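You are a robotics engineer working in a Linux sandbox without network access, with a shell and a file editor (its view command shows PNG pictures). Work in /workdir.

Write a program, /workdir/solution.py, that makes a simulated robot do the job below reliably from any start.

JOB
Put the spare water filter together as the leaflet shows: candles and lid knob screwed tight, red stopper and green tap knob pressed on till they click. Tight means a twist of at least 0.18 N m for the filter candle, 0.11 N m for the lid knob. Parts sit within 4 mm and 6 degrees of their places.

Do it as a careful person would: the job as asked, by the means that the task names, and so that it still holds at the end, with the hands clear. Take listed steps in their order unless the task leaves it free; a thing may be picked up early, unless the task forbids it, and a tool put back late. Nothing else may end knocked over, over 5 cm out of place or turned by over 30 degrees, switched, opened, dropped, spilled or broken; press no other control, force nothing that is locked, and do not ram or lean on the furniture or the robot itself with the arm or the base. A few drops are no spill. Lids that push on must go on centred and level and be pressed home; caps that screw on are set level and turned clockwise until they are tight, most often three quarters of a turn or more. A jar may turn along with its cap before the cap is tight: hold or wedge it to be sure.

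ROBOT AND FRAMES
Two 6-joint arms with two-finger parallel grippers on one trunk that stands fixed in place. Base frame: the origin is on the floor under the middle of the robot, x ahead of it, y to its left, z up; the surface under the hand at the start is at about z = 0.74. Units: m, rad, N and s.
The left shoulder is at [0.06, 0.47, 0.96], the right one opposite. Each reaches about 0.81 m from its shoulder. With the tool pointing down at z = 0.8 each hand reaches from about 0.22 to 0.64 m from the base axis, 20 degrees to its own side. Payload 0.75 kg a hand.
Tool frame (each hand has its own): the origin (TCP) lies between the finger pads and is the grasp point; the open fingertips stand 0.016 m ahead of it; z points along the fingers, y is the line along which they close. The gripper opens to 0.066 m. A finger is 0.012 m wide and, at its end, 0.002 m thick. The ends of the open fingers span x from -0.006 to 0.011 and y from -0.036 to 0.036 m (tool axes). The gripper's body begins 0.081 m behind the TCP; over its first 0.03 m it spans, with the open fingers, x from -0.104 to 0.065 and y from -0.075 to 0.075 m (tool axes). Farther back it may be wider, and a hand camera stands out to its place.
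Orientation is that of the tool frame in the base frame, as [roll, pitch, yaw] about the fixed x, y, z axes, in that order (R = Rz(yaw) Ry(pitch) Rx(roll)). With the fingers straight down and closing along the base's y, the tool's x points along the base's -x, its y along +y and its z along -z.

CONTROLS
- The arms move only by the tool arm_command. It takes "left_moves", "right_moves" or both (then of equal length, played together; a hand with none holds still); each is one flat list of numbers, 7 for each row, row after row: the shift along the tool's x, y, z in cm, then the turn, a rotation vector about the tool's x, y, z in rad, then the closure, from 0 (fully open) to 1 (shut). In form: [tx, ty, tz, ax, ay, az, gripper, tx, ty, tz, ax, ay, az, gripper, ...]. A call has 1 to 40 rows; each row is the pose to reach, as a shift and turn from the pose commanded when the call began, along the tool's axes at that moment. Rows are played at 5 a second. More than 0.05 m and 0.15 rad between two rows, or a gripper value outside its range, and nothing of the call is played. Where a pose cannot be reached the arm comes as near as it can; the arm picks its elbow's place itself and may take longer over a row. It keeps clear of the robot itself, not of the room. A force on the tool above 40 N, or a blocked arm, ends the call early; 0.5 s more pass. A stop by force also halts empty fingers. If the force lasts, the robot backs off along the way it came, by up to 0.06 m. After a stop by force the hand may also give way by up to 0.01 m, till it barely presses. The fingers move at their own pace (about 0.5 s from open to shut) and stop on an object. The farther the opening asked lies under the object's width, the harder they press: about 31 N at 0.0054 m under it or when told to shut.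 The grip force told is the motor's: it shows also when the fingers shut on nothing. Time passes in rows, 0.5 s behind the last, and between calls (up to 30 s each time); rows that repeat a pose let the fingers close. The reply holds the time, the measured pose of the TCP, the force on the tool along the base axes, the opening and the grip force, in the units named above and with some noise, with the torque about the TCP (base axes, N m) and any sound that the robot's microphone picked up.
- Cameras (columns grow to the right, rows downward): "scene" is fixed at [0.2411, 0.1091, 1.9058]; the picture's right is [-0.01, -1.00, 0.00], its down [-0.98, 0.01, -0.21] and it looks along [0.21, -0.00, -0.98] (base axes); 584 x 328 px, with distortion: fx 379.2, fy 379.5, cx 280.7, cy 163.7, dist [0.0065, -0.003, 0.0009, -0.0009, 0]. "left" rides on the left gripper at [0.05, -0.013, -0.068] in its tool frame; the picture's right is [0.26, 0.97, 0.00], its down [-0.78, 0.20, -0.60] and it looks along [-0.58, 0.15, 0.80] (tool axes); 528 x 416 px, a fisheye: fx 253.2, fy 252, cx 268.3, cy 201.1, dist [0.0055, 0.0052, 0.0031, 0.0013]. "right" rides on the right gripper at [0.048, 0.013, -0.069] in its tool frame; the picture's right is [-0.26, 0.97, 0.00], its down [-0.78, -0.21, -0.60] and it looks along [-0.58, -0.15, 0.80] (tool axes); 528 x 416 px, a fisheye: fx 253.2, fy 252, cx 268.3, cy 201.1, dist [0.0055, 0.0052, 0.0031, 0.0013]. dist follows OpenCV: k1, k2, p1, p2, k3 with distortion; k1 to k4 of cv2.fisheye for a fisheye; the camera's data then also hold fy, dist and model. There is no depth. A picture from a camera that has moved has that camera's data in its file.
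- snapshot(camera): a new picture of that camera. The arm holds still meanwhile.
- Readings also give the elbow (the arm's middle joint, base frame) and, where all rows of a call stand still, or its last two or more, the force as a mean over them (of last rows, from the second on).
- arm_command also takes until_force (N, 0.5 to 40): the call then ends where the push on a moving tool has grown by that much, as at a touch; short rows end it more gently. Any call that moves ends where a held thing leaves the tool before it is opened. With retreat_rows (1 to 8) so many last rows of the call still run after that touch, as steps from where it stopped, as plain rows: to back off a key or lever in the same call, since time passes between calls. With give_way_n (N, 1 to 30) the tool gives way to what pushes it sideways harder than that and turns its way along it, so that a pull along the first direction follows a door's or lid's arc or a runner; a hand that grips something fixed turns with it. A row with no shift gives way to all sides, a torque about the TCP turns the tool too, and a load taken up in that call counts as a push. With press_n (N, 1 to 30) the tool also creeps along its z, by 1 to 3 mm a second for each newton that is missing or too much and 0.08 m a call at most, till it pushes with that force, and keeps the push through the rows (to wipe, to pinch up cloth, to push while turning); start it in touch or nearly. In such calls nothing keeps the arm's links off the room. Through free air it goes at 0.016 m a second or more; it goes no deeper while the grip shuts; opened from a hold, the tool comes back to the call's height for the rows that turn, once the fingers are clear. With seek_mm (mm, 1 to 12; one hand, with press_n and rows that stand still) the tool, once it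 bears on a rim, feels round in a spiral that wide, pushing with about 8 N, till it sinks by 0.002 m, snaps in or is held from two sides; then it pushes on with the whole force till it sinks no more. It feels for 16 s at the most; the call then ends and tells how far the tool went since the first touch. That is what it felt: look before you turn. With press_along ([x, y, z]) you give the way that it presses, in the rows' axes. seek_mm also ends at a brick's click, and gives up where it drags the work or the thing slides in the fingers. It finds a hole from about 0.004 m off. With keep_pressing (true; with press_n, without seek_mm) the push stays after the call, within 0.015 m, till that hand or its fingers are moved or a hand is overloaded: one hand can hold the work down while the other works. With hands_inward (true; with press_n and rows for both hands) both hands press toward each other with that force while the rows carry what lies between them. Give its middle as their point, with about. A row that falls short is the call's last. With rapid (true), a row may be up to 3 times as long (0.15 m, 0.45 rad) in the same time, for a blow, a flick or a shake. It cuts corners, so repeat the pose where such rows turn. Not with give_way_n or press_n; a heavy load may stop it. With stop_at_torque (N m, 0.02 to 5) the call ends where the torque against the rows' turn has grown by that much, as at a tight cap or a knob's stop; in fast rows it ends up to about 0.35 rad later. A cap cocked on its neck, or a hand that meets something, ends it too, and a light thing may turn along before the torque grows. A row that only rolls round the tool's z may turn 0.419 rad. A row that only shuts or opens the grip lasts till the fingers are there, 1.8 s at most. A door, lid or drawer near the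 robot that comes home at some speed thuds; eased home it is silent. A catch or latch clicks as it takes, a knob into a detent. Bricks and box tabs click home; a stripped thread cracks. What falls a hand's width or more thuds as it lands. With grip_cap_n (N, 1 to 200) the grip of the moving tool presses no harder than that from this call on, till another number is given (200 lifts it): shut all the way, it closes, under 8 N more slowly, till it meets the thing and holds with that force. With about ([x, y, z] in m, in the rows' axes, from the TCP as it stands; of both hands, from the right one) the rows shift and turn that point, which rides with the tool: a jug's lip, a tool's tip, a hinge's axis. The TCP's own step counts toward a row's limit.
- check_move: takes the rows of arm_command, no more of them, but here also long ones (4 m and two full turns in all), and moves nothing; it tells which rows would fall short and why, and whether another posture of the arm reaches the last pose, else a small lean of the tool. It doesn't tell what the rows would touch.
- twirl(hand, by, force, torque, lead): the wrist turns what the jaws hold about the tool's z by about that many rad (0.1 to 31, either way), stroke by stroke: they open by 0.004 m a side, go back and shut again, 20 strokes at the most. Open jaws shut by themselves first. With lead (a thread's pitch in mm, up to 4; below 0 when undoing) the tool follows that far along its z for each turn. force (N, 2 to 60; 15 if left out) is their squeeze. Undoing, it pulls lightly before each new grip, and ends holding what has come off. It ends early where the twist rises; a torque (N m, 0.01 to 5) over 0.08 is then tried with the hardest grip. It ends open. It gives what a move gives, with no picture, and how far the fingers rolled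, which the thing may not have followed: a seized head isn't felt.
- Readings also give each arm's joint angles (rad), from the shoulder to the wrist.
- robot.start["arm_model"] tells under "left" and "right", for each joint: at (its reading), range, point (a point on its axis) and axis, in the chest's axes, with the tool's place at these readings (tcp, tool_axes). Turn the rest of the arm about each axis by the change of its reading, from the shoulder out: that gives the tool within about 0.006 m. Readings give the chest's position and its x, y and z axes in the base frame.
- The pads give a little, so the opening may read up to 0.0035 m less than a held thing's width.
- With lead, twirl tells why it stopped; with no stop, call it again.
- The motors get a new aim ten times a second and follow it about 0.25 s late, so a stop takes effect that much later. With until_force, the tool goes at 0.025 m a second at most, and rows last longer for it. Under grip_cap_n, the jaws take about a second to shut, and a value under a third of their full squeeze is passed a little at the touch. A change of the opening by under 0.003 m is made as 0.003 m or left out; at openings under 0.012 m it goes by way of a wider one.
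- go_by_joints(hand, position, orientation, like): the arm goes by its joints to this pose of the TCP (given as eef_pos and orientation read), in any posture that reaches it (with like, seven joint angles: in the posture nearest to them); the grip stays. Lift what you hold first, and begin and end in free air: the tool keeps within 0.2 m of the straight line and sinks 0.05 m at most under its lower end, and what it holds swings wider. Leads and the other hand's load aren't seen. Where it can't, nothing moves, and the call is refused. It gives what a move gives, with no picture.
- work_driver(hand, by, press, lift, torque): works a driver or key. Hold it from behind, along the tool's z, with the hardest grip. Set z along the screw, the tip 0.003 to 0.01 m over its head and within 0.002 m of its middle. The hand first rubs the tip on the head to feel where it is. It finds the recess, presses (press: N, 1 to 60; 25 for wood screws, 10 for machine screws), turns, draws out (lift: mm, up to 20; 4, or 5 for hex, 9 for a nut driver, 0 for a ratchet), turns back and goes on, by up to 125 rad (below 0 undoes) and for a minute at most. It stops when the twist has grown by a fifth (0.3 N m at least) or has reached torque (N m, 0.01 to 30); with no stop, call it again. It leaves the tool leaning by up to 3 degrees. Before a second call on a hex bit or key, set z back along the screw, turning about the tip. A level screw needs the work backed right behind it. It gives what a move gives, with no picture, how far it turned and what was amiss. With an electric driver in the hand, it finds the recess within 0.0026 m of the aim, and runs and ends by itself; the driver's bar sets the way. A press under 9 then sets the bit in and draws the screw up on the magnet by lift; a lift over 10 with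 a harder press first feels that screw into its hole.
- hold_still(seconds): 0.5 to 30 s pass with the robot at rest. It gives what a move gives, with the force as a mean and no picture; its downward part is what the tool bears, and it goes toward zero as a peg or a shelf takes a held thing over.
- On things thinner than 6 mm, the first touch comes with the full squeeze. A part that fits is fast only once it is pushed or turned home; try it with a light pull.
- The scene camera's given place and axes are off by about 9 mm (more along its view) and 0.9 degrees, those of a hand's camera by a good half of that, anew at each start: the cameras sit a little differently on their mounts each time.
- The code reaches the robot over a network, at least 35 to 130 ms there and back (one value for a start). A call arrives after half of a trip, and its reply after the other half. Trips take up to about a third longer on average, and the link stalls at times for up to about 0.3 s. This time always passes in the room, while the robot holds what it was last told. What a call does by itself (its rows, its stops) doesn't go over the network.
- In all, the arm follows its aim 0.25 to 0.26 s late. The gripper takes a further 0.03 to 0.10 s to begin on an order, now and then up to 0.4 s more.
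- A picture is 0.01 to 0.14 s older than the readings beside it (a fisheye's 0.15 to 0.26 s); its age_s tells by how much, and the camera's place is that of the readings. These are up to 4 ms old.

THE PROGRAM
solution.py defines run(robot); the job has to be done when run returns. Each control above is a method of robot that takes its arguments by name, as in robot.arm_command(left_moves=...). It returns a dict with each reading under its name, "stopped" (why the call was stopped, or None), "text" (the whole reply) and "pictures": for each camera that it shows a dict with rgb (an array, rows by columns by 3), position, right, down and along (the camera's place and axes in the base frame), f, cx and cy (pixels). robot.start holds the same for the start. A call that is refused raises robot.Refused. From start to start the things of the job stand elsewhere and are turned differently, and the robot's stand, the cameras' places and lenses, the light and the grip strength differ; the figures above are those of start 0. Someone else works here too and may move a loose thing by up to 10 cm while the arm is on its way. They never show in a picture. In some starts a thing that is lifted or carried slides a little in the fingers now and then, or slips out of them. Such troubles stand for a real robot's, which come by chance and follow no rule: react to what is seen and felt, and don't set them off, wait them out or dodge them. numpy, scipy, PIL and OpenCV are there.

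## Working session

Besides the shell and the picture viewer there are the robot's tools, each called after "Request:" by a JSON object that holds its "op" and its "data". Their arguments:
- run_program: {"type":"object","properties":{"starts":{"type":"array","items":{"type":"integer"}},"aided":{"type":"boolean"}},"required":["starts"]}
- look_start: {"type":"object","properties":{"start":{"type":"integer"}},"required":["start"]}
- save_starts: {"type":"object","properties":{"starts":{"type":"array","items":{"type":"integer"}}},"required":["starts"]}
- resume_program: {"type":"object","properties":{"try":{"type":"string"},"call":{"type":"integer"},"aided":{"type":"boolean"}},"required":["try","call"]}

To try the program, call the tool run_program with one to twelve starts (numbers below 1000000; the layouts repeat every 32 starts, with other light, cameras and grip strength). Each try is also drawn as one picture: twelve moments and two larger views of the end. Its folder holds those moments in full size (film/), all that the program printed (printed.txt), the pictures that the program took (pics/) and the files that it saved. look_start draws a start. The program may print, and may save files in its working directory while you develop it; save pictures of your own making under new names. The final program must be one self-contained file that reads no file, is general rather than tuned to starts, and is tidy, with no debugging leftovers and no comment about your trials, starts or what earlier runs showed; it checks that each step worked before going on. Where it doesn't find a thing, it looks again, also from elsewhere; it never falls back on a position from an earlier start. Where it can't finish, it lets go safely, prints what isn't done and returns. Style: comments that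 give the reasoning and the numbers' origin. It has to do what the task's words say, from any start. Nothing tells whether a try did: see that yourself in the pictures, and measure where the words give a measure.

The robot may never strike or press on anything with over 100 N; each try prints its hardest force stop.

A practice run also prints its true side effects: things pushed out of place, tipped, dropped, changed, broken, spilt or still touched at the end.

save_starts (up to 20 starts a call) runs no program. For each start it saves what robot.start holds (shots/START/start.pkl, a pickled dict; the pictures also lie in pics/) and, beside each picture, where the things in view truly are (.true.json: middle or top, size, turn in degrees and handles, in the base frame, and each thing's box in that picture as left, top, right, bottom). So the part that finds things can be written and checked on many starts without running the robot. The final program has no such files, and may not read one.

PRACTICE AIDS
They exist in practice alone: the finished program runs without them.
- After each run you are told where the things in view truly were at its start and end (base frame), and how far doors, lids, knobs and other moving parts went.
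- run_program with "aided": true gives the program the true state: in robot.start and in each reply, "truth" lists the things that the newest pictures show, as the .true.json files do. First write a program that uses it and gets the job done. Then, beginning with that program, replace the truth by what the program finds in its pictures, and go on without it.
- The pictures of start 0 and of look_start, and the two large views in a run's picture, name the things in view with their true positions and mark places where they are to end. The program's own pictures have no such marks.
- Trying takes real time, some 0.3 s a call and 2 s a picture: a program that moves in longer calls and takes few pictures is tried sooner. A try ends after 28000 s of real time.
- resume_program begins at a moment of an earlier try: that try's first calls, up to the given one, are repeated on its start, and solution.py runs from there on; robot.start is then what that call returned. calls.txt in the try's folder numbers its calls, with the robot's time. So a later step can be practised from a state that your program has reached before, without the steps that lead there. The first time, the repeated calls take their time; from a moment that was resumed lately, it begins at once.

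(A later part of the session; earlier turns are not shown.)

```bash
cd /workdir; for s in 99 115 118 97 98 100 101 102 103 105; do echo "== $s"; grep -E "MISHAP|FAILED|MOVED|DONE| screw |square_|slide accepted|Trouble" runs/029_start$s/log.txt | cut -c1-190; grep STACK runs/029_start$s/log.txt | tail -1; done
```

```text
== 99
[473]  square_chamber 1.0
[759] STEP screw the first candle in
[923]  screw True turned 19.1 twist 0.300
[926] STEP screw the second candle in
[1114]  screw True turned 19.1 twist 0.331
[1141]  square_chamber 1.9
[1199] STEP screw the lid knob on
[1333]  screw True turned 25.3 twist 0.279
[1338] DONE
[1338] STACK [288. -57.] 87.0 t0 | cartridge 1 0 60 | collar -1 -0 122 | chamber -3 -0 169 y2 | lid -3 -0 232 | seal -33 -14 130 | seal 27 -12 130 | knob 1 -120 66 | stopper -4 36 146 | knob -3 -0 254 | candle 27 -12 167 | candle -33 -14 167
== 115
[157] MISHAP the lid knob was not where it had been; trying again
[522]  square_chamber 0.1
[749] STEP screw the first candle in
[932]  screw True turned 19.1 twist 0.333
[935] STEP screw the second candle in
[1114]  screw True turned 19.0 twist 0.300
[1139]  square_chamber -1.4
[1206] STEP screw the lid knob on
[1342]  screw True turned 25.4 twist 0.260
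[1347] DONE
[1347] STACK [287. -62.] 104.0 t0 | cartridge -1 -0 60 | collar -1 1 122 | chamber -1 1 169 y-2 | lid -1 1 232 | seal 28 -11 130 | seal -31 -10 130 | knob -1 -120 66 | stopper 0 37 146 | knob -1 1 254 | candle -32 -10 167
== 118
[358]   slide accepted collar -3.9 -0.7 2.6 tilt 2/1
[551]  square_chamber -0.2
[561] MISHAP the hand met something on its way to the stopper; trying again
[688]   slide accepted stopper -1.6 -0.3 3.2 tilt 5/1
[942] MISHAP the stopper does not go in; trying again
[953]   slide accepted stopper -0.2 -0.5 0.6 tilt 4/6
[1159] STEP screw the first candle in
[1352]  screw True turned 20.0 twist 0.301
[1355] STEP screw the second candle in
[1534]  screw True turned 19.0 twist 0.338
[1561]  square_chamber 0.3
[1587] MISHAP the left arm was stopped: stopped in row 5 (left hand): the held thing left the tool; the commanded pose is now the measured one; trying again
[1632]    MOVED filter lid [0.369 0.332 0.962] [0.401 0.196 0.762] hands [0.24 0.79]
[1632] MISHAP the left arm was stopped: stopped in row 11 (left hand): the held thing left the tool; the commanded pose is now the measured one; trying again
[1683]   slide accepted lid -3.1 -0.9 -0.6 tilt 1/1
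[1712] STEP screw the lid knob on
[1843]  screw True turned 25.3 twist 0.227
[1848] DONE
[1848] STACK [345. -77.] -105.0 t0 | cartridge 0 1 60 | collar 1 1 122 | chamber 1 1 169 y0 | lid 1 1 232 | seal 31 -10 130 | knob -1 -119 66 | stopper 1 37 146 | knob 1 1 254 | candle -29 -11 167 | candle 31 -10 167
== 97
[123]   slide accepted lid knob -1.3 0.2 2.5 tilt 1/1
[252]   slide accepted cartridge -0.9 2.3 0.3
[444]  square_chamber 0.2
[466] MISHAP the fingers did not close on the stopper; trying again
[486] MISHAP the fingers did not close on the stopper; trying again
[500] MISHAP the hand met something on its way to the stopper; trying again
[668]   slide accepted stopper 0.2 0.4 1.2 tilt 5/1
[797]    MOVED candle seal [ 0.335 -0.045  0.87 ] [0.597 0.113 0.758] hands [0.62 0.41]
[797] MISHAP the right arm was stopped: stopped in row 11 (right hand): the held thing left the tool; the commanded pose is now the measured one; trying again
[798]    MOVED candle seal [0.597 0.113 0.758] [0.636 0.498 0.758] hands [0.52 0.76]
[799]    MOVED candle seal [0.636 0.498 0.758] [0.635 0.563 0.019] hands [1.16 1.26]
[800]    MOVED candle seal [0.635 0.563 0.019] [0.629 0.339 0.018] hands [1.17 1.07]
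[845] FAILED Traceback (most recent call last):
    raise Trouble(f"no way was found to take the {thing.name} where it has to go")
<run_path>.Trouble: no way was found to take the seal where it has to go
[766] STACK [347. -77.] -87.0 t0 | cartridge 1 -0 60 | collar 0 0 122 | chamber -2 1 169 y-1 | seal -32 -10 130 | knob -1 -120 66 | stopper -1 37 146
== 98
[121] MISHAP the lid knob was not where it had been; trying again
[491]  square_chamber -0.4
[777] STEP screw the first candle in
[808]   slide accepted candle -1.1 0.4 -0.9
[940]  screw True turned 19.1 twist 0.362
[943] STEP screw the second candle in
[1110]  screw True turned 19.1 twist 0.301
[1132]  square_chamber -1.0
[1191] STEP screw the lid knob on
[1310]  screw True turned 25.3 twist 0.240
[1315] DONE
[1315] STACK [345. -73.] -92.0 t0 | cartridge 0 0 60 | collar 1 -1 122 | chamber 2 -1 169 y-1 | lid 3 -2 232 | seal -27 -13 130 | seal 32 -14 130 | knob -1 -120 66 | stopper 3 35 146 | knob 3 -2 254 | candle -28 -13 167 | candle 32 -14 167
== 100
[251] MISHAP the lid knob was not where it had been; trying again
[583]  square_chamber -0.6
[682]   slide accepted stopper 1.3 -0.7 -0.0 tilt 3/1
[844] STEP screw the first candle in
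[996]  screw True turned 19.0 twist 0.313
[999] STEP screw the second candle in
[1164]  screw True turned 19.1 twist 0.357
[1191]  square_chamber -2.3
[1255] STEP screw the lid knob on
[1278] MISHAP the lid knob was not where it had been; trying again
[1304] MISHAP the lid knob was not where it had been; trying again
[1309]    MOVED filter lid [ 0.34  -0.068  0.972] [ 0.346 -0.081  0.972] hands [0.16 0.44]
[1309]    MOVED candle seal [ 0.323 -0.096  0.87 ] [ 0.33  -0.109  0.87 ] hands [0.14 0.46]
[1309]    MOVED blanking stopper [ 0.376 -0.073  0.886] [ 0.382 -0.084  0.886] hands [0.15 0.48]
[1309]    MOVED filter candle [ 0.324 -0.096  0.907] [ 0.331 -0.109  0.907] hands [0.14 0.44]
[1309] MISHAP the left arm was stopped: stopped in row 13 (left hand): the force on the tool passed its limit at 46 N (the readings are from after the stop); the commanded pose is now the me
[1338] MISHAP the lid knob was not where it had been; trying again
[1497]  screw True turned 25.1 twist 0.231
[1502] DONE
[1502] STACK [347. -79.] -94.0 t0 | collar 1 -1 122 | chamber 2 -2 169 y-2 | lid 3 -2 232 | seal -27 -13 130 | seal 32 -16 130 | stopper 4 34 146 | knob 3 -2 254 | candle -28 -13 167 | candle 32 -15 167
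== 101
[527]  square_chamber 0.9
[649]   slide accepted stopper 1.5 0.4 1.2 tilt 4/1
[800] STEP screw the first candle in
[936]  screw True turned 19.0 twist 0.306
[939] STEP screw the second candle in
[1126]  screw True turned 19.1 twist 0.326
[1149]  square_chamber 1.3
[1222] STEP screw the lid knob on
[1344]  screw True turned 25.2 twist 0.235
[1349] DONE
[1349] STACK [345. -76.] -90.0 t0 | cartridge -1 -0 60 | collar -1 -0 122 | chamber 0 -0 169 y1 | lid 1 -0 232 | seal 30 -12 130 | seal -29 -12 130 | knob -0 -120 66 | stopper -1 36 146 | knob 1 -0 254 | candle 30 -11 167 | candle -30 -13 167
== 102
[306] MISHAP the collar was not where it had been; trying again
[346]   slide accepted collar -2.9 -0.2 0.3
[415]   slide accepted upper chamber -1.5 -0.1 1.2 yaw 2.2 tilt 2/2
[472]  square_chamber -2.3
[499]   slide accepted stopper 2.6 0.3 -1.4 tilt 92/94
[600]   slide accepted stopper -1.9 1.1 0.9 tilt 4/1
[801] STEP screw the first candle in
[893]    MOVED filter candle [ 0.314 -0.4    0.815] [ 0.378 -0.373  0.758] hands [0.94 0.2 ]
[893] MISHAP the right arm was stopped: stopped in row 7 (right hand): the held thing left the tool; the commanded pose is now the measured one; trying again
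[1066]  screw True turned 19.0 twist 0.325
[1069] STEP screw the second candle in
[1221]  screw True turned 19.0 twist 0.317
[1246]  square_chamber -1.2
[1283]   slide accepted lid -2.4 0.2 -0.7 tilt 2/2
[1311] STEP screw the lid knob on
[1462]  screw True turned 25.0 twist 0.229
[1467] DONE
[1467] STACK [ 355. -107.] -85.0 t0 | cartridge 0 0 60 | collar 1 -1 122 | chamber 2 -1 169 y-1 | lid 3 -1 232 | seal 32 -14 130 | seal -27 -14 130 | knob 1 -120 66 | stopper 2 35 146 | knob 3 -1 254 | candle -28 -13 167 | candle 32 -14 167
== 103
[461]  square_chamber 2.0
[538]   slide accepted stopper 0.5 0.4 -2.1 tilt 2/3
[586]   slide accepted stopper -1.2 1.7 0.1 tilt 3/2
[734] STEP screw the first candle in
[927]  screw True turned 19.1 twist 0.308
[930] STEP screw the second candle in
[1125]  screw True turned 19.1 twist 0.389
[1207]  square_chamber 1.9
[1272] STEP screw the lid knob on
[1393]  screw True turned 25.0 twist 0.241
[1398] DONE
[1398] STACK [367. -90.] -89.0 t0 | cartridge 0 -0 60 | collar 0 -2 122 | chamber 1 -3 169 y2 | lid 2 -4 232 | seal 32 -14 130 | seal -28 -17 130 | knob -1 -121 66 | stopper 0 33 146 | knob 2 -4 254 | candle -28 -17 167 | candle 32 -14 167
== 105
[105] MISHAP the hand met something on its way to the seal; trying again
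[125] MISHAP the seal was not where it had been; trying again
[135] MISHAP the hand met something on its way to the seal; trying again
[156] MISHAP the seal was not where it had been; trying again
[169] MISHAP the hand met something on its way to the seal; trying again
[187] MISHAP the seal was not where it had been; trying again
[187] FAILED Traceback (most recent call last):
    raise Trouble("it went wrong too often")
<run_path>.Trouble: it went wrong too often
[64] STACK [419.  18.] -88.0 t0 
```

```bash
cd /workdir && awk -F'[][]' '$2>=766 && $2<=845' runs/029_start97/log.txt | cut -c1-220; echo; awk -F'[][]' '$2>=1561 && $2<=1690' runs/029_start118/log.txt | cut -c1-220;  echo; awk -F'[][]' '$2>=850 && $2<=930' runs/029_start102/log.txt | cut -c1-220
```

```text
[766]   saw upper chamber -0.5 -0.1 1.0 yaw 0.4 score 0.73 n 335 moved 1.4/0.4
[766] STACK [347. -77.] -87.0 t0 | cartridge 1 -0 60 | collar 0 0 122 | chamber -2 1 169 y-1 | seal -32 -10 130 | knob -1 -120 66 | stopper -1 37 146
[766] CHECKPOINT 8 t=995 real=1421 in calls=1318 cpu=53 mem=310
[766] STEP put the second seal on
[766]  next_move seal right lean 0 cost 1.6 from [ 0.52  -0.295] -> upper chamber [ 0.335 -0.107  0.865]
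[775]   saw upper chamber -0.5 -0.0 1.1 yaw 0.4 score 0.62 n 292 moved 0.2/0.2
[782]   saw seal -1.1 -0.2 0.6 score 0.46 n 66 moved 1.6/0.2
[790]  lower -0.1 F 1
[792]  close seal w 8.4 relax moved [2.2 0.9 2.2] close moved [ 0.3 -0.1  0.5] F 0
[792]  grasp seal width 8.4 tool miss [2.5 0.9 2.6]
[795]   saw held seal 0.4 -0.3 0.2 score 0.74 n 60 moved 3.6/0.4
[797]    >> arm_command {} heard: thud | stopped in row 11 (right hand): the held thing left the tool
[797]    MOVED candle seal [ 0.335 -0.045  0.87 ] [0.597 0.113 0.758] hands [0.62 0.41]
[797] MISHAP the right arm was stopped: stopped in row 11 (right hand): the held thing left the tool; the commanded pose is now the measured one; trying again
[798]    MOVED candle seal [0.597 0.113 0.758] [0.636 0.498 0.758] hands [0.52 0.76]
[799]    >> arm_command {} heard: thud, thud, thud
[799]    MOVED candle seal [0.636 0.498 0.758] [0.635 0.563 0.019] hands [1.16 1.26]
[800]    MOVED candle seal [0.635 0.563 0.019] [0.629 0.339 0.018] hands [1.17 1.07]
[813]  find_again seal 55.2 -345.9 -125.0
[813]  next_move lid knob right lean 0 cost 0.1 from [ 0.44 -0.28] -> None [ 0.48 -0.28  0.74]
[819]   saw lid knob -0.4 -0.6 0.6 score 0.67 n 53 moved 1.6/0.1
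[829]  lower -0.7 F 1
[831]  close lid knob w 30.2 relax moved [-1.3 -0.6 -0.1] close moved [0.  0.1 0. ] F 0
[831]  grasp lid knob width 30.2 tool miss [-2.9 -0.5 -0.8]
[834]   saw held lid knob -0.6 0.2 2.1 tilt 1/1 score 0.57 n 39 moved 1.4/0.1
[838]   saw held lid knob -0.5 -0.4 2.3 tilt 3/0 score 0.47 n 39 moved 0.7/2.8
[842]  lower 5.2 F 7 held lid knob -0.0 -0.1 1.8 | 
[845]  let_go lid knob -1.0 -0.1 -0.3 
[845] FAILED Traceback (most recent call last):

[1561]   saw upper chamber -1.3 -1.2 1.0 yaw 1.0 score 0.52 n 501 moved 0.5/0.3
[1561]  square_chamber 0.3
[1561] STACK [345. -77.] -105.0 t0 | cartridge 0 1 60 | collar 1 1 122 | chamber 2 1 169 y0 | seal 32 -10 130 | knob -1 -119 66 | stopper 2 38 146 | candle -28 -11 167 | candle 32 -10 167
[1561] CHECKPOINT 12 t=1996 real=3295 in calls=3198 cpu=77 mem=367
[1561] STEP put the lid on
[1561]  next_move lid left lean 20 cost 2.3 from [0.375 0.338] -> upper chamber [ 0.348 -0.073  0.949]
[1571]   saw upper chamber -1.7 -1.2 0.2 yaw 1.1 score 0.61 n 541 moved 0.9/0.5
[1576]   saw lid -7.8 -0.1 -0.3 score 0.56 n 103 moved 0.4/0.1
[1581]  lower -0.6 F 2
[1583]  close lid w 20.7 relax moved [-0.4  0.1  0.2] close moved [ 0.2 -0.4  0.6] F 5
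[1583]  grasp lid width 20.7 tool miss [-1.1  0.   0.2]
[1586]   saw held lid -8.0 -1.1 0.3 tilt 1/1 score 0.61 n 65 moved 0.7/0.1
[1587]    >> arm_command {} stopped in row 5 (left hand): the held thing left the tool
[1587] MISHAP the left arm was stopped: stopped in row 5 (left hand): the held thing left the tool; the commanded pose is now the measured one; trying again
[1601]  find_again lid -6.9 -0.4 0.0
[1601]  next_move lid left lean 20 cost 2.0 from [0.372 0.338] -> upper chamber [ 0.348 -0.072  0.949]
[1612]   saw upper chamber -2.0 -0.7 0.9 yaw 1.2 score 0.54 n 553 moved 0.9/0.2
[1617]   saw lid -7.3 -0.4 -0.4 score 0.57 n 103 moved 0.5/0.2
[1625]  lower -0.4 F 4
[1627]  close lid w 20.7 relax moved [-0.1  0.   0.1] close moved [ 0.4 -0.8  1.2] F -0
[1627]  grasp lid width 20.7 tool miss [-1.   0.4  0.9]
[1630]   saw held lid -8.0 -1.0 -0.3 tilt 1/1 score 0.59 n 66 moved 1.2/0.4
[1632]    >> arm_command {} heard: thud | stopped in row 11 (left hand): the held thing left the tool
[1632]    MOVED filter lid [0.369 0.332 0.962] [0.401 0.196 0.762] hands [0.24 0.79]
[1632] MISHAP the left arm was stopped: stopped in row 11 (left hand): the held thing left the tool; the commanded pose is now the measured one; trying again
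[1645]  find_again lid -5.6 0.0 -0.1
[1645]  next_move lid left lean 20 cost 2.0 from [0.399 0.204] -> upper chamber [ 0.347 -0.072  0.949]
[1656]   saw upper chamber -1.7 -1.1 0.1 yaw 1.1 score 0.59 n 538 moved 0.9/0.2
[1662]   saw lid -5.5 -0.2 -0.4 score 0.55 n 100 moved 0.4/0.1
[1672]  lower 0.6 F 2
[1674]  close lid w 20.7 relax moved [-0.3  0.3  0.2] close moved [0.  0.1 0.1] F -0
[1674]  grasp lid width 20.7 tool miss [-1.5  1.   0.9]
[1677]   saw held lid -6.4 -1.3 -0.1 tilt 1/1 score 0.55 n 67 moved 0.7/0.3
[1683]   saw held lid -3.1 -0.9 -0.6 tilt 1/1 score 0.52 n 70 moved 3.0/0.7
[1683]   slide accepted lid -3.1 -0.9 -0.6 tilt 1/1
[1683]   saw upper chamber -1.7 -1.1 0.1 yaw 1.1 score 0.00 n 0 moved 0.0/0.0

[855]  lower 3.9 F 8 held candle 1.5 -0.8 -1.1 tilt 2/2 | candle in holder: 62.0 1.1 49.0 tilt 2 yaw -81/-91
[858]  let_go candle 0.9 -1.3 1.0 candle in holder: 62.0 0.1 48.0 tilt 0 yaw -81/-91
[858]  next_move candle right lean 0 cost 0.2 from [ 0.32  -0.396] -> upper chamber [ 0.342 -0.073  0.866]
[870]   saw upper chamber -2.1 -0.5 0.4 yaw 1.4 score 0.71 n 317 moved 0.2/0.9
[878]   saw candle 1.6 -1.2 -0.7 score 0.44 n 95 moved 1.9/0.4
[887]  lower -0.2 F -0
[889]  close candle w 33.2 relax moved [ 0.7 -0.2 -0.8] close moved [-1.1 -0.3 -0.2] F 0
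[889]  grasp candle width 33.2 tool miss [-0.4 -0.9 -1.2]
[892]   saw held candle 2.1 0.1 -1.2 score 0.44 n 95 moved 1.1/0.3
[893]    >> arm_command {} stopped in row 7 (right hand): the held thing left the tool
[893]    MOVED filter candle [ 0.314 -0.4    0.815] [ 0.378 -0.373  0.758] hands [0.94 0.2 ]
[893] MISHAP the right arm was stopped: stopped in row 7 (right hand): the held thing left the tool; the commanded pose is now the measured one; trying again
[909]  find_again candle 2.3 -0.1 0.3 tilt 92/91
[909]  next_move candle right lean 42 cost 8.4 from [ 0.383 -0.37 ] -> holder [ 0.32  -0.396  0.748]
[915]   saw holder 1.1 -1.1 0.2 yaw 0.5 score 0.82 n 96 moved 1.3/1.3
[922]   saw candle 0.8 -3.1 1.2 tilt 91/91 score 0.37 n 120 moved 3.5/1.1
[928]  lower -0.1 F 2
[930]  close candle w 33.2 relax moved [-0.3  1.4 -0.2] close moved [ 0.2  0.4 -0.3] F 0
[930]  grasp candle width 33.2 tool miss [-0.8  2.8 -0.6]
```

```bash
cd /workdir && cat src/e_plan.py
```

```text
# ----------------------------------------------------------------------------
# Planning: grasps, resting places, routes and the building site
# ----------------------------------------------------------------------------

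# The gripper's body in the tool frame (rail, motor, camera, wrist), and the middle line of the forearm.
BODY = np.vstack([Block((-28, -75, -105), (28, 75, -78)).skin(12 * MM),
                  Block((-118, -25, -135), (-28, 25, -92)).skin(15 * MM),
                  Block((44, -36, -97), (66, 36, -68)).skin(12 * MM), cylinder(40, -220, -135).skin(18 * MM)])
BODY_CORNERS = BODY[ConvexHull(BODY).vertices]
FOREARM_LINE, FOREARM_RADIUS = np.linspace(0.1, FOREARM, 6)[:, None] * UP, 0.04
# The plate on which the arms stand ends here, toward the table and upward.
PLATE_FRONT, PLATE_TOP = 0.18, 0.84
FAR = 0.07  # beyond this a gap is simply wide
TIP_ROOM = 1 * MM  # kept between the fingertips and the table
PARK = np.array([-0.1, -0.55, 1.9, 0, 1.75, 0])
TURNS = spin("z", np.arange(0, 360, 15) * DEG)
LEANS = np.r_[0, np.outer([5, 10, 20, 30, 35, 40, 45, 50, 60, 75, 90], [1, -1]).ravel()] * DEG
STACK = Kind("filter", [cylinder(81, 0, 245)])  # the room that the finished filter takes
HOP = 3.0  # the cost of setting a thing down and taking it anew, in units of Arm.strain


class Hold:
    """How a kind of thing is held, in mm: the point `pad` (tool x, z) goes to this radius and height on the thing,
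    which is `width` thick there, and the fingers open by `play` more. The hand may lean about the line of closing;
    when seating, by `lean` degrees at most. That line is level, or slants by `slant` degrees at most. The hand comes
    from the thing's top end, or from its foot if `end` is 180."""

    def __init__(self, radius, height, width, pad, lean=0, play=22, slant=8, end=0):
        self.width, self.lean, self.slant = width * MM, lean * DEG, slant * DEG
        self.opening = min(self.width + play * MM, FULL_OPENING)
        self.release = min(self.width + 10 * MM, FULL_OPENING)
        # The full squeeze comes 5.4 mm under the width, and the pads give by 3.5 mm; under 12 mm the jaws simply shut.
        self.squeeze = self.width - 10 * MM if width > 22 else 0
        sides = shift(y=np.unique([-radius, radius]) * MM, z=height * MM) @ spin("x", end * DEG)
        points = (TURNS[:, None] @ sides).reshape(-1, 4, 4)
        # Tool poses in the thing's frame, by lean and by direction.
        self.grasps = points @ (spin("y", np.pi - LEANS) @ shift(-pad[0] * MM, 0, -pad[1] * MM))[:, None]


# Parts that are screwed lie on the tool's axis (pad x = 0) and are held without lean, so that the wrist can turn them;
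# the candle by the fingertips, so that the fingers turn clear of the chamber's rim. A seal stays round if held by its wall.
HOLDS = {CROCK: Hold(75, 108, 6, (3, 4), 45), TAP_KNOB: Hold(0, 11, 23, (3, 8), 20),
         CARTRIDGE: Hold(0, 62, 44, (3, 5), 20), COLLAR: Hold(73.5, 14, 14.5, (3, 9), 30),
         CHAMBER: Hold(74, 84, 4, (3, 4), 30), STOPPER: Hold(0, 32, 14, (3, 10), 20), SEAL: Hold(14, 8, 9, (4.3, 14.5), 20, 14),
         CANDLE: Hold(0, 66, 34.5, (0, 11)), LID: Hold(0, 28, 22.5, (3, 11), 30), LID_KNOB: Hold(0, 11, 31, (0, 10))}
# Shallow holds with little play, which only serve to bring a thing out of a tight or far spot.
PINCHES = {TAP_KNOB: [Hold(0, 14, 23, (4, 14), play=12)], LID_KNOB: [Hold(0, 15, 31, (4, 14), play=12)],
           CARTRIDGE: [Hold(0, 66, 44, (4, 12), play=12)], SEAL: [Hold(0, 6, 33, (4, 13), play=15)],
           STOPPER: [Hold(0, height, 14, (4, 13), play=10, slant=31, end=end) for height in (18, 27, 36) for end in (0, 180)],
           CANDLE: [Hold(0, height, 35, (4, 12), play=12, slant=46, end=end) for height in (14, 40, 66) for end in (0, 180)]}


def finger_points(opening):
    """Points along the fingers' edges. Touches on the table put the tips 3 mm beyond where the camera sees them end."""
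    corners = finger_corners(opening, 3)
    corners[:, 0, :, 2] += 3 * MM
    return corners.reshape(-1, 3)


def hand_points(opening):
    return np.vstack([finger_points(opening), BODY])


def lean_of(T):
    return np.arccos(np.clip(-T[..., 2, 2], -1, 1))


def off_table(T, opening):
    """Tool poses, raised as far as it takes to keep the fingertips off the table."""
    lowest = apply(T, finger_points(opening).reshape(2, -1, 3)[:, :28].reshape(-1, 3))[..., 2].min(-1)
    return shift(z=np.maximum(TABLE + TIP_ROOM - lowest, 0)) @ T


def gaps(points, things):
    """How far each point is from the things and from the robot's plate."""
    flat = points.reshape(-1, 3)
    gap = np.minimum(np.maximum(flat[:, 0] - PLATE_FRONT, flat[:, 2] - PLATE_TOP), FAR)
    for thing in things:
        offset = flat - thing.middle
        near = np.flatnonzero(np.einsum("ni,ni->n", offset, offset) < (thing.kind.reach + FAR) ** 2)
        if len(near):
            gap[near] = np.minimum(gap[near], thing.distance(flat[near]))
    return gap.reshape(points.shape[:-1])


def arm_gaps(arm, q, riding, things):
    """For each posture the gaps of the points that ride with the tool, and of the forearm; then the lowest height."""
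    chain = arm.chain(q + arm.offsets)
    points, forearm = apply(arm.base @ chain[-1], riding), apply(arm.base @ chain[2], FOREARM_LINE)
    to_trunk = np.maximum(norm((points - arm.shoulder)[..., :2]) - 0.1, points[..., 2] - arm.shoulder[2] - 0.05)
    return (np.c_[np.minimum(gaps(points, things), to_trunk), gaps(forearm, things) - FOREARM_RADIUS],
            points[..., 2].min(1) - TABLE)


def reach_cost(arm, T, hold):
    """How good tool poses are for an arm. It must also reach 3 cm higher, keep its body off the table and not lean so
    far that the camera looks over the work; and it had best point straight down."""
    cost = np.full(T.shape[:-2], np.inf)
    ok = (abs(T[..., 2, 1]) < np.sin(hold.slant)) & (T[..., 2, 0] > -0.75)
    ok[ok] = apply(T[ok], BODY_CORNERS)[..., 2].min(-1) > TABLE + 0.008
    T = T[ok]
    cost[ok] = (np.maximum(arm.strain(arm.ik(T)), arm.strain(arm.ik(shift(z=0.03) @ T)))
                + (lean_of(T) / (30 * DEG)) ** 2)
    return cost


def pose_cost(arm, T, hold, opening, things, slack=0.0):
    """reach_cost, plus a cost for all that comes within 1 cm of the hand, there or on the last 3 cm down. The
    gripper's body is known less exactly than the fingers, so it counts as 5 mm larger."""
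    cost = reach_cost(arm, T, hold)
    for height in (0, 0.03):
        ok = np.isfinite(cost)
        if ok.any():
            gap, _ = arm_gaps(arm, arm.ik(shift(z=height) @ T[ok]), hand_points(opening), things)
            gap[:, -len(BODY) - len(FOREARM_LINE):] -= 5 * MM
            cost[ok] += np.where(gap.min(1) > 0.5 * MM - slack, 0.15 * (np.maximum(1 - gap / 0.01, 0) ** 3).sum(1), np.inf)
    return cost


def footprint(points):
    """The cells under the hull of these points."""
    cells = np.round((points[:, :2] - CELLS[0, 0, :2]) / CELL)[:, ::-1].astype(np.int32)
    return cv2.fillConvexPoly(np.zeros(CELLS.shape[:2], np.uint8), cv2.convexHull(cells), 1)


def room_beside(taken):
    return CELL * cv2.distanceTransform((taken == 0).astype(np.uint8), cv2.DIST_L2, 5)


def cell_of(place):
    index = np.round((place[..., :2] - CELLS[0, 0, :2]) / CELL).astype(int)
    return tuple(np.moveaxis(np.clip(index, 0, np.array(CELLS.shape[:2]) - 1), -1, 0))


class Seat:
    """Where a thing belongs: a pose in its carrier's frame (or the base frame). If keyed, its turn matters too."""

    def __init__(self, carrier, offset, keyed=False):
        self.carrier, self.offset, self.keyed = carrier, offset, keyed

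    @property
    def T(self):
        return self.offset if self.carrier is None else self.carrier.T @ self.offset


class Move:
    """One pick and place: the cheapest of a hold's grasps (or of those given), and the seat or resting place that it leads to."""

    def __init__(self, thing, arm, hold, costs, target, grasps=None):
        self.thing, self.arm, self.hold, self.target, self.cost = thing, arm, hold, target, costs.min()
        self.grasp = (hold.grasps if grasps is None else grasps)[np.unravel_index(costs.argmin(), costs.shape)]

    @property
    def tool(self):
        return off_table(self.thing.T @ self.grasp, self.hold.opening)


def cheapest(moves):
    return min((move for move in moves if np.isfinite(move.cost)), key=lambda move: move.cost, default=None)


class Planner:
    def __init__(self, arms):
        self.arms, self.world, self.table = arms, [], None

    def standing(self, *without):
        return [thing for thing in self.world if thing.arm is None and thing not in without]

    def things(self, kind):
        return [thing for thing in self.world if thing.kind is kind]

    def costs_at(self, arm, thing, hold, T, opening, without=None):
        """pose_cost of each grasp on the thing, were it to lie at T. The table must not keep the pads off the thing."""
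        tools = off_table(T @ hold.grasps, opening)
        raised = (tools - T @ hold.grasps)[..., 2, 3]
        cost = pose_cost(arm, tools, hold, opening, self.standing(thing, without) + [Thing(thing.kind, T)])
        return np.where(raised < max(5.5 * MM, hold.width / 5 + MM), cost + (raised / (5 * MM)) ** 2, np.inf)

    def resting_places(self, thing):
        """Seats where a thing can be set down: free spots on the table, and the holder's free holes if it has a stud.
        Spots where it has rested before are left out, so that no plan goes round in a circle."""
        kind, others = thing.kind, self.standing(thing)
        rest = shift(*-apply(kind.rests[0], kind.middle)[:2]) @ kind.rests[0]
        upright = rest[2, 2] > 0.9
        taken = sum(footprint(apply(other.T, other.kind.skin)) for other in others)
        room = np.minimum(room_beside(taken), self.table + (0.01 if upright else -0.01)) - (kind.radius if upright else kind.reach)
        for spot in thing.rested:
            room[norm((CELLS - spot)[..., :2]) < 0.03] = 0
        step = 5 if upright else 9
        # 3 cm of room lets the fingers in from any side; the big parts are taken by their tops and need less.
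        cells = CELLS[::step, ::step][((room > (0.012 if kind.reach > 0.07 else 0.03)) & (CELLS[..., 0] < 0.62))[::step, ::step]]
        seats = [Seat(None, shift(*cell) @ turn @ rest) for cell in cells for turn in TURNS[::24 if upright else 3]]
        for holder in [] if upright else self.things(HOLDER):
            holes = [Seat(holder, hole @ shift(z=-kind.stud)) for hole in HOLDER_HOLES]
            seats += [hole for hole in holes if gaps(hole.T[:3, 3] + np.array([[0, 0, 0.03]]),
                                                     self.standing(thing, holder)).min() > 0.025]
        return seats

    def next_move(self, thing, seat=None, takers=(), keep_clear=None):
        """The first move on the cheapest way of a thing to its seat.

        One grasp does not always serve: a thing may have to change hands, or be stood up, so it may rest on the way.
        Without a seat, it is to end where one of the takers can take it and the map keep_clear allows it."""
        hold = HOLDS[thing.kind]
        pick = {arm: self.costs_at(arm, thing, hold, thing.T, hold.opening) for arm in self.arms}
        finish = {arm: np.full(hold.grasps.shape[:2], np.inf) for arm in self.arms}
        if seat:
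            fit = abs(LEANS) <= hold.lean + 1e-6
            for arm in self.arms:
                finish[arm][fit] = self.costs_at(arm, thing, hold, seat.T, hold.release)[fit]
            if not np.isfinite(list(finish.values())).any():
                return self.make_room(thing, seat.T, [hold])
        moves = [Move(thing, arm, hold, pick[arm] + (finish[arm] if seat and seat.keyed else finish[arm].min(1)[:, None]), seat)
                 for arm in self.arms]
        if min(move.cost for move in moves) > HOP + 1:
            moves += self.detours(thing, pick, finish, takers, keep_clear)
        return (cheapest(moves) or self.way_out(thing, norm(CELLS - thing.middle) - 0.06)
                or self.make_room(thing, thing.T, [hold] + PINCHES.get(thing.kind, [])))

    def detours(self, thing, pick, finish, takers, keep_clear):
        """Moves for next_move that lead by way of a resting place. A thing is round, so all that a grasp carries from
        one place to the next is its lean, and the cost from each place on comes out of a few rounds of minima."""
        hold, places = HOLDS[thing.kind], self.resting_places(thing)
        if not places or not np.isfinite(list(pick.values())).any():
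            return []
        poses = np.array([place.T for place in places])
        tools = poses[:, None, None] @ hold.grasps[:, ::1 if poses[0, 2, 2] < 0.9 else 3]
        detour = norm(poses[:, :2, 3] - thing.middle[:2])[:, None]
        cost = {arm: reach_cost(arm, tools, hold).min(2) + detour for arm in self.arms}
        stay = np.full(len(places), np.inf)
        if takers:
            allowed = keep_clear[cell_of(apply(poses, thing.kind.middle))] > thing.kind.reach + 0.015
            stay[allowed] = np.min([cost[arm][allowed].min(1) for arm in takers], 0)
        checked = np.zeros(len(places), bool)
        while True:
            onward = stay
            for _ in range(3):
                carried = {arm: np.minimum(finish[arm].min(1), HOP + (cost[arm] + onward[:, None]).min(0)) for arm in cost}
                onward = np.min([stay] + [(cost[arm] + carried[arm]).min(1) for arm in cost], 0)
            totals = [HOP + (pick[arm].min(1) + cost[arm]).min(1) + onward for arm in cost]
            side, k = np.unravel_index(np.argmin(totals), np.shape(totals))
            if checked[k] or not np.isfinite(totals[side][k]):
                arm = self.arms[side]
                return [Move(thing, arm, hold, HOP + pick[arm] + cost[arm][k][:, None] + onward[k], places[k])]
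            # So far that place was judged by reach alone; now its neighbours count too.
            checked[k] = True
            for arm in cost:
                cost[arm][k] = self.costs_at(arm, thing, hold, poses[k], hold.opening).min(1) + detour[k]
            if np.isfinite(stay[k]):
                stay[k] = min(cost[arm][k].min() for arm in takers)

    def way_out(self, thing, keep_clear):
        """A move, by any hold, to an open place where the thing is easy to take and the map keep_clear allows it."""
        proper = HOLDS[thing.kind]
        places = [place for place in self.resting_places(thing)
                  if not place.carrier and keep_clear[cell_of(apply(place.T, thing.kind.middle))] > thing.kind.reach + 0.015]
        if not places:
            return None
        poses = np.array([place.T for place in places])
        tools = poses[:, None, None] @ proper.grasps[np.isin(abs(LEANS), (0, 90 * DEG)), ::3]
        crowding = np.maximum(1 - gaps(poses[:, :3, 3] + 0.02 * UP, self.standing(thing)) / FAR, 0)
        moves = []
        for arm in self.arms:
            ease = reach_cost(arm, tools, proper).min((1, 2)) + 3 * norm(poses[:, :3, 3] - thing.middle) + crowding
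            for hold in [proper] + PINCHES.get(thing.kind, []):
                pick = self.costs_at(arm, thing, hold, thing.T, hold.opening) + (hold is not proper)
                if np.isfinite(pick).any():
                    rough = ease + (pick.min(1) + reach_cost(arm, poses[:, None, None] @ hold.grasps[:, ::3], hold).min(2)).min(1)
                    for k in np.argsort(rough)[:8]:
                        put = self.costs_at(arm, thing, hold, poses[k], hold.opening).min(1)
                        moves.append(Move(thing, arm, hold, pick + put[:, None] + ease[k], places[k]))
        return cheapest(moves)

    def make_room(self, thing, T, holds):
        """A move that takes away what keeps the hands from a thing at T; if no single thing does, the nearest one."""
        spot = apply(T, thing.kind.middle)
        loose = [other for other in self.standing(thing) if other.kind in HOLDS and other.kind is not CROCK and not other.fitted]
        loose.sort(key=lambda other: norm(other.middle - spot) - other.kind.reach)
        for other in loose[:4]:
            best = cheapest(Move(Thing(thing.kind, T), arm, hold, self.costs_at(arm, thing, hold, T, hold.opening, other), None)
                            for arm in self.arms for hold in holds)
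            move = best and self.way_out(other, room_beside(footprint(apply(best.tool, hand_points(best.hold.opening)))))
            if move:
                return move
        move = loose and norm(loose[0].middle - spot) < 0.15 and self.way_out(loose[0], norm(CELLS - spot) - 0.08)
        if not move:
            raise Trouble(f"no way was found to take the {thing.name} where it has to go")
        return move

    def seating_turn(self, arm, seat):
        """The seat, turned about its axis as suits the arm and its present hold best, or None if no turn does. The hold
        is a few millimetres off the planned one, so the margins of the plan may be used up here."""
        thing = arm.held
        turns = np.eye(4)[None] if seat.keyed else spin("z", np.arange(0, 360, 5) * DEG)
        tools = seat.T @ turns @ inv(thing.T)
        cost = pose_cost(arm, tools, thing.hold, thing.hold.release, self.standing(), 4 * MM)
        if not np.isfinite(cost.min()):
            return None
        if thing.kind in (CANDLE, LID_KNOB) and seat.carrier and seat.carrier.fitted:
            cost += 0.3 * arm.sign * np.nan_to_num(arm.ik(tools)[:, 5])  # room for a long first stroke of screwing
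        return Seat(seat.carrier, seat.offset @ turns[cost.argmin()], seat.keyed)

    def place_aside(self, arm):
        """The nearest resting place that suits the present hold on a thing."""
        thing, places = arm.held, self.resting_places(arm.held)
        poses = np.array([place.T for place in places]).reshape(-1, 1, 4, 4)
        cost = reach_cost(arm, poses @ TURNS @ inv(thing.T), thing.hold).min(1) + 3 * norm(poses[:, 0, :3, 3] - arm.tool[:3, 3])
        for k in np.argsort(cost)[:20]:
            if self.seating_turn(arm, places[k]):
                return places[k]
        raise Trouble(f"there is no place to put the {thing.name} down")

    def column(self, arm, T):
        """Postures from T upward in steps of 2.5 cm; where reach runs out, the hand leans away from the shoulder."""
        outward = np.arctan2(*(T[:2, 3] - arm.shoulder[:2])[::-1])
        leans = shift(*T[:3, 3]) @ spin("z", outward) @ spin("y", -np.arange(0, 50, 2.5) * DEG) @ spin("z", -outward)
        q = arm.ik(shift(z=np.arange(0, 0.23, 0.025))[:, None] @ leans @ shift(*-T[:3, 3]) @ T)
        strain = arm.strain(q) + 0.1 * np.arange(len(leans))
        postures = [q[0, 0]]
        for level, costs in zip(q[1:], strain[1:]):
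            if not np.isfinite(costs.min()) or abs(level[costs.argmin()] - postures[-1]).max() > 0.6:
                break
            postures.append(level[costs.argmin()])
        return np.array(postures)

    def route(self, arm, goal):
        """A way to the tool pose goal as three lines of postures: up, across and down."""
        things, riding = self.standing(), hand_points(arm.width)
        if arm.held:
            skin = arm.held.kind.skin
            riding = np.vstack([riding, apply(arm.held.T, skin[::len(skin) // 400 + 1])])

        def across(a, b):
            """The cost of a straight line of postures. It keeps 2 cm from things, as the arm trails and sags by about
            1 cm, and if long stays 11 cm over the table, above all that somebody may have moved unseen."""
            length = norm(np.diff(apply(arm.fk(np.linspace(a, b, 9)), BODY[::40]), axis=0)).max(1).sum()
            gap, height = arm_gaps(arm, np.linspace(a, b, int(length / 0.012) + 2), riding, things)
            need = min(0.02, 0.002 + length / 4)
            if min(gap.min(), height.min()) < need / 3:
                return np.inf
            return length + 50 * max(need - gap.min(), 0) + 10 * max(min(0.11, length / 2) - height.min(), 0)

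        ends = []
        for T in (arm.tool, goal):
            postures = self.column(arm, T)
            gap = arm_gaps(arm, postures, riding, things)[0].min(1)
            blocked = np.flatnonzero(gap < min(gap[0], 2 * MM) - 1.5 * MM)
            ends.append(postures[:blocked[0]] if len(blocked) else postures)
        up, down = ends
        best = (np.inf, 0, 0, [])
        for i, j in sorted(np.ndindex(len(up), len(down)), key=sum):
            if 0.025 * (i + j) + norm(arm.fk(up[i])[:3, 3] - arm.fk(down[j])[:3, 3]) < best[0] - 0.05:
                best = min(best, (0.025 * (i + j) + across(up[i], down[j]), i, j, []))
        if best[0] > 1.2:
            # No good straight line: try by way of a posture that is drawn in and high.
            for share, (shoulder, elbow, pitch) in ((s, p) for s in (0.5, 0, 1) for p in ((-0.5, 1.6, 1.6), (-0.7, 1.4, 1.7))):
                via = up[-1] + share * (down[-1] - up[-1])
                via[1:5] = shoulder, elbow, 0, pitch
                cost = 0.025 * (len(up) + len(down)) + across(up[-1], via) + across(via, down[-1])
                if cost < best[0]:
                    best = (cost, len(up) - 1, len(down) - 1, [via])
        cost, i, j, via = best
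        if not np.isfinite(cost):
            raise Mishap(f"the {arm.side} arm has no free way")
        return up[1:i + 1], np.array(via + [down[j]]), down[:j][::-1]

    def viewpoint(self, place, distance=0.13, arms=None, unlike=()):
        """An arm and a tool pose from which a place shows ahead of the fingers, from another side than `unlike` views."""
        leans = np.concatenate([np.eye(4)[None]] + [TURNS[::2] @ spin("y", a * DEG) for a in (15, 30, 45)])
        axes = (leans[:, None] @ spin("y", np.pi) @ TURNS[::2]).reshape(-1, 4, 4)
        tools = np.concatenate([shift(*place) @ axes @ shift(-0.02, 0, -distance - more) for more in (0, 0.06)])
        options = []
        for arm in arms or self.arms:
            q, eyes = arm.ik(tools), (tools @ arm.mount)[:, :3, 3]
            cost = (arm.strain(q) + (angle_between(eyes - place, UP) / (30 * DEG)) ** 2 + 8 * norm(eyes - place)
                    + 0.1 * abs(q - arm.q).sum(1) + 0.5 * (abs(arm.q - PARK).max() < 0.1))
            for view in unlike:
                cost += 4 * np.exp(-(angle_between(eyes - place, view.camera[:3, 3] - place) / (20 * DEG)) ** 2)
            for k in np.argsort(np.nan_to_num(cost, nan=np.inf))[:40]:
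                if np.isfinite(cost[k]):
                    gap, height = arm_gaps(arm, q[k][None], hand_points(FULL_OPENING), self.standing())
                    hidden = any(solid.hides(apply(inv(thing.T), place[None]), apply(inv(thing.T), eyes[k]))[0]
                                 for thing in self.standing() if thing.distance(place[None])[0] > 2 * MM
                                 for solid in thing.kind.solids)
                    if min(gap.min(), height[0] - 0.02) > 0.02:
                        options.append((cost[k] + 5 * hidden, arm, tools[k]))
        if not options:
            return None
        return min(options, key=lambda option: option[0])[1:]

    def in_the_way(self, crock, site):
        """The things that must move before the crock is drawn to the site, each with the arms that are to take it
        later and a map of where it may go: those on the crock's way, and those the finished filter would put out of reach."""
        room, stack = self.swept(crock, site), [Thing(STACK, shift(*site))]
        found = []
        for thing in self.standing(crock):
            if thing.kind in HOLDS and not thing.fitted:
                hold = HOLDS[thing.kind]
                # The lid knob needs the right arm, which alone can point down over the site.
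                takers = self.arms if thing.kind in (TAP_KNOB, CARTRIDGE, COLLAR, LID) else self.arms[1:]
                tools = off_table(thing.T @ hold.grasps, hold.opening)
                early = thing.kind in (TAP_KNOB, CARTRIDGE, COLLAR, CHAMBER)
                now = min(pose_cost(arm, tools, hold, hold.opening, []).min() for arm in self.arms)
                later = min(pose_cost(arm, tools, hold, hold.opening, [] if early else stack).min() for arm in takers)
                if room[footprint(apply(thing.T, thing.kind.skin)) > 0].min(initial=1) < 0.012 or later > now + 2:
                    aside = np.minimum(room, norm(CELLS - site) - 0.17)
                    found.append((thing, takers, aside * ((CELLS[..., 1] < site[1]) | (len(takers) > 1))))
        return sorted(found, key=lambda entry: entry[0].middle[1])  # from the right, which frees the middle for handing over

    def swept(self, crock, site):
        """For each cell, its distance from the ground over which the crock and its tap slide to the site."""
        taken = 0
        for solids in (crock.kind.solids[:1], TAP):
            skin = apply(crock.T, np.vstack([solid.skin(20 * MM) for solid in solids]))
            taken = taken | footprint(np.vstack([skin, skin + site - crock.T[:3, 3] * [1, 1, 0] - TABLE * UP]))
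        return room_beside(taken)

    def choose_site(self, crock):
        """Where to build. A hand that points down reaches 0.55 m at the height of the lid knob, and the sockets lie 3 cm
        off the middle, so the site should be within 0.49 m of the right shoulder, and then as near the left as can be."""
        peg = apply(crock.T, PEG[:3, 3]) - crock.T[:3, 3]
        right, left = (norm((CELLS - SHOULDER[side])[..., :2]) for side in ("right", "left"))
        cost = (np.maximum(right - 0.47, 0) / 0.025) ** 2 + (np.maximum(left - 0.57, 0) / 0.05) ** 2
        cost[(self.table < CROCK.radius + 5 * MM) | (CELLS[..., 0] < PLATE_FRONT + max(0.11, 0.045 - peg[0]))] = np.inf
        prints = {thing: footprint(apply(thing.T, thing.kind.skin)) > 0 for thing in self.standing(crock)}
        options = []
        for k in np.argsort(cost[::2, ::2], None)[:150]:
            site, total = CELLS[::2, ::2].reshape(-1, 3)[k], cost[::2, ::2].flat[k]
            room = self.swept(crock, site)
            for thing, cells in prints.items():
                gap = room[cells].min(initial=1)
                if thing.kind in HOLDS:
                    total += (gap < 0.012) * (3 if thing.kind.reach > 0.07 else 1)
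                else:
                    total += np.inf if gap < 0.008 else max(0.035 - gap, 0) / 0.01
            options.append((total, k))
        total, k = min(options)
        if not np.isfinite(total):
            raise Trouble("there is no room to build within the arms' reach")
        return CELLS[::2, ::2].reshape(-1, 3)[k]

    def drag_leg(self, crock, site):
        """The grasp (as a move) and the shift that bring the crock farthest toward the site. The grasp is on the
        leading side of the rim, so that the crock trails straight behind it."""
        way, hold = (site - crock.T[:3, 3]) * [1, 1, 0], HOLDS[CROCK]
        leading = hold.grasps[abs(LEANS) <= hold.lean + 1e-6]
        leading = leading[(abs(leading[..., 1, 1]) > 0.999) & (leading[..., 1, 3] > 0)]  # those on the +y side
        headings = np.arctan2(way[1], way[0]) - np.pi / 2 + np.array([0, 8, -8]) * DEG
        tools = (shift(*crock.T[:3, 3]) @ spin("z", headings)[:, None] @ leading).reshape(-1, 4, 4)
        shares, options = np.linspace(0, 1, 11), []
        others = [thing for thing in self.standing() if thing.root is not crock]
        for arm in self.arms:
            cost = np.array([pose_cost(arm, shift(*way * share) @ tools, hold, hold.opening, others) for share in shares])
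            cost += np.repeat([0, 0.5, 0.5], len(leading))
            worst = np.maximum.accumulate(cost) + 40 * norm(way) * (1 - shares[:, None]) + HOP * (shares[:, None] < 1)
            leg = way * shares[1 + worst[1:].min(1).argmin()]
            options.append((Move(crock, arm, hold, worst[1:].min(0), None, inv(crock.T) @ tools), leg))
        move, leg = min(options, key=lambda option: option[0].cost)
        if not np.isfinite(move.cost):
            raise Trouble("no arm can draw the crock nearer")
        return move, leg
```

```bash
cd /workdir && awk -F'[][]' '$2>=64 && $2<=190' runs/029_start105/log.txt | cut -c1-220; echo; awk -F'[][]' '$2>=444 && $2<=530' runs/029_start97/log.txt | cut -c1-220;  echo; awk -F'[][]' '$2>=551 && $2<=590' runs/029_start118/log.txt | cut -c1-220
```

```text
[64] STACK [419.  18.] -88.0 t0 
[64] GAUGE [-0.0009  0.0024  0.    ]
[64] CHECKPOINT 0 t=104 real=263 in calls=199 cpu=24 mem=247
[64] STEP place the crock
[64]  next_move candle right lean 2 cost 3.4 from [ 0.31  -0.161] -> None [ 0.467 -0.231  0.758]
[69]   saw candle 0.2 0.6 -1.2 tilt 93/92 score 0.69 n 119 moved 1.4/1.1
[74]  lower 0.1 F 1
[76]  close candle w 31.6 relax moved [ 0.  -0.  -0.1] close moved [-0.1 -0.1  0. ] F -0
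[76]  grasp candle width 31.6 tool miss [-0.8 -2.3  0.1]
[79]   saw held candle -0.2 1.1 0.3 tilt 96/93 score 0.59 n 141 moved 1.3/3.1
[86]   saw held candle 0.4 0.2 0.5 tilt 92/88 score 0.58 n 140 moved 0.4/0.4
[92]  lower 2.9 F 6 held candle 0.6 -0.5 -0.7 tilt 91/90 | 
[95]  let_go candle -0.4 0.5 0.4 tilt 92/92 
[95]  next_move seal left lean 5 cost 9.5 from [0.282 0.361] -> None [0.24 0.08 0.74]
[103]   saw seal -248.2 508.4 -1.8 score 0.24 n 64 moved 9.9/0.0
[105]    >> arm_command {'until_force': 15} stopped in row 1 (left hand): 
[105]  lower 18.2 F 8
[105] MISHAP the hand met something on its way to the seal; trying again
[108]  next_move seal left lean 5 cost 9.5 from [0.273 0.357] -> None [0.24 0.08 0.74]
[112]   saw seal -248.2 508.4 -1.8 score 0.22 n 69 moved 0.0/0.0
[125]  find_again seal -241.9 512.2 0.1
[125] MISHAP the seal was not where it had been; trying again
[127]  next_move seal left lean 5 cost 9.5 from [0.279 0.361] -> None [0.24 0.08 0.74]
[132]   saw seal -250.0 511.0 -1.9 score 0.26 n 64 moved 8.4/0.0
[135]    >> arm_command {'until_force': 15} stopped in row 1 (left hand): 
[135]  lower 18.5 F 9
[135] MISHAP the hand met something on its way to the seal; trying again
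[138]  next_move seal left lean 5 cost 9.5 from [0.271 0.359] -> None [0.24 0.08 0.74]
[142]   saw seal -250.0 511.0 -1.9 score 0.18 n 70 moved 0.0/0.0
[156]  find_again seal -242.2 516.4 0.1
[156] MISHAP the seal was not where it had been; trying again
[158]  next_move seal left lean 5 cost 9.5 from [0.279 0.365] -> None [0.24 0.08 0.74]
[164]   saw seal -250.2 514.0 -1.8 score 0.23 n 64 moved 8.6/0.0
[169]    >> arm_command {'until_force': 15} stopped in row 2 (left hand): 
[169]  lower 18.3 F 5
[169] MISHAP the hand met something on its way to the seal; trying again
[172]  next_move seal left lean 5 cost 9.6 from [0.271 0.362] -> None [0.24 0.08 0.74]
[176]   saw seal -250.2 514.0 -1.8 score 0.22 n 68 moved 0.0/0.0
[187]  find_again seal -245.6 519.8 0.1
[187] MISHAP the seal was not where it had been; trying again
[187] FAILED Traceback (most recent call last):

[444]   saw upper chamber -0.1 0.1 1.0 yaw -0.2 score 0.72 n 264 moved 0.2/0.4
[444]  square_chamber 0.2
[444] STACK [347. -77.] -87.0 t0 | cartridge 1 -0 60 | collar 0 0 122 | chamber -1 1 169 y0 | knob -1 -120 66
[444] CHECKPOINT 6 t=594 real=828 in calls=737 cpu=40 mem=310
[444] STEP press the stopper in
[444]  next_move stopper right pinch lean 8 cost 3.0 from [ 0.515 -0.261] -> None [ 0.496 -0.172  0.752]
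[453]   saw stopper -0.2 0.5 0.7 tilt 97/97 score 0.56 n 61 moved 0.7/1.0
[463]  lower -0.4 F 0
[466]  close stopper w 24.2 relax moved [-0.8 -0.4 -0. ] close moved [0.8 0.1 0.2] F 0
[466] MISHAP the fingers did not close on the stopper; trying again
[469]  next_move stopper right pinch lean 7 cost 3.0 from [ 0.515 -0.261] -> None [ 0.604 -0.312  0.752]
[474]   saw stopper -0.7 0.5 0.7 tilt 97/97 score 0.59 n 63 moved 1.1/6.4
[483]  lower -0.1 F 1
[486]  close stopper w 23.5 relax moved [-0.3 -0.1 -0. ] close moved [-1.3  0.  -0. ] F -0
[486] MISHAP the fingers did not close on the stopper; trying again
[489]  next_move stopper right pinch lean 8 cost 2.3 from [ 0.514 -0.26 ] -> None [ 0.496 -0.172  0.752]
[493]   saw stopper 0.0 -0.9 0.4 tilt 97/97 score 0.56 n 54 moved 0.6/2.7
[500]  lower 3.8 F 7
[500] MISHAP the hand met something on its way to the stopper; trying again
[503]  next_move stopper right pinch lean 8 cost 2.4 from [ 0.514 -0.26 ] -> None [ 0.496 -0.172  0.752]
[508]   saw stopper -0.3 -0.5 1.2 tilt 97/97 score 0.53 n 64 moved 0.9/0.2
[519]  lower 2.6 F 8
[521]  close stopper w 12.5 relax moved [-1.1 -0.4  0.5] close moved [0.2 0.  0.3] F 0
[521]  grasp stopper width 12.5 tool miss [-1.9  1.1  3.4]
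[524]   saw held stopper 0.5 0.5 0.9 tilt 93/97 score 0.59 n 38 moved 0.3/4.6

[551]   saw upper chamber -1.5 -1.6 1.3 yaw 0.5 score 0.72 n 263 moved 1.0/0.1
[551]  square_chamber -0.2
[551] STACK [345. -77.] -105.0 t0 | cartridge 0 1 60 | collar -1 1 122 | chamber -1 2 169 y0 | knob -1 -119 66
[551] CHECKPOINT 6 t=738 real=1035 in calls=970 cpu=43 mem=367
[551] STEP press the stopper in
[551]  next_move stopper right lean 7 cost 13.9 from [ 0.348 -0.393] -> None [ 0.46  -0.42   0.752]
[557]   saw stopper 3.2 -3.5 0.4 tilt 97/97 score 0.67 n 62 moved 1.0/0.2
[561]    >> arm_command {'until_force': 15} stopped in row 1 (right hand): 
[561]  lower 14.1 F 4
[561] MISHAP the hand met something on its way to the stopper; trying again
[564]  next_move stopper right lean 7 cost 13.9 from [ 0.349 -0.394] -> None [ 0.46  -0.42   0.752]
[568]   saw stopper 3.5 -4.3 0.1 tilt 97/97 score 0.68 n 62 moved 0.9/0.5
[573]  lower -0.4 F 2
[575]  close stopper w 12.4 relax moved [-0.4 -0.2 -0.1] close moved [ 0.3 -0.6  0.2] F -1
[575]  grasp stopper width 12.4 tool miss [-0.9 -0.9 -0.4]
[578]   saw held stopper 3.9 -3.1 -0.1 tilt 98/96 score 0.56 n 23 moved 1.5/2.0
[585]   saw held stopper 2.9 0.3 1.0 tilt 98/94 score 0.52 n 25 moved 0.5/0.7
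[589]  lower 4.3 F 6 held stopper 3.1 1.3 0.8 tilt 97/94 | 
```

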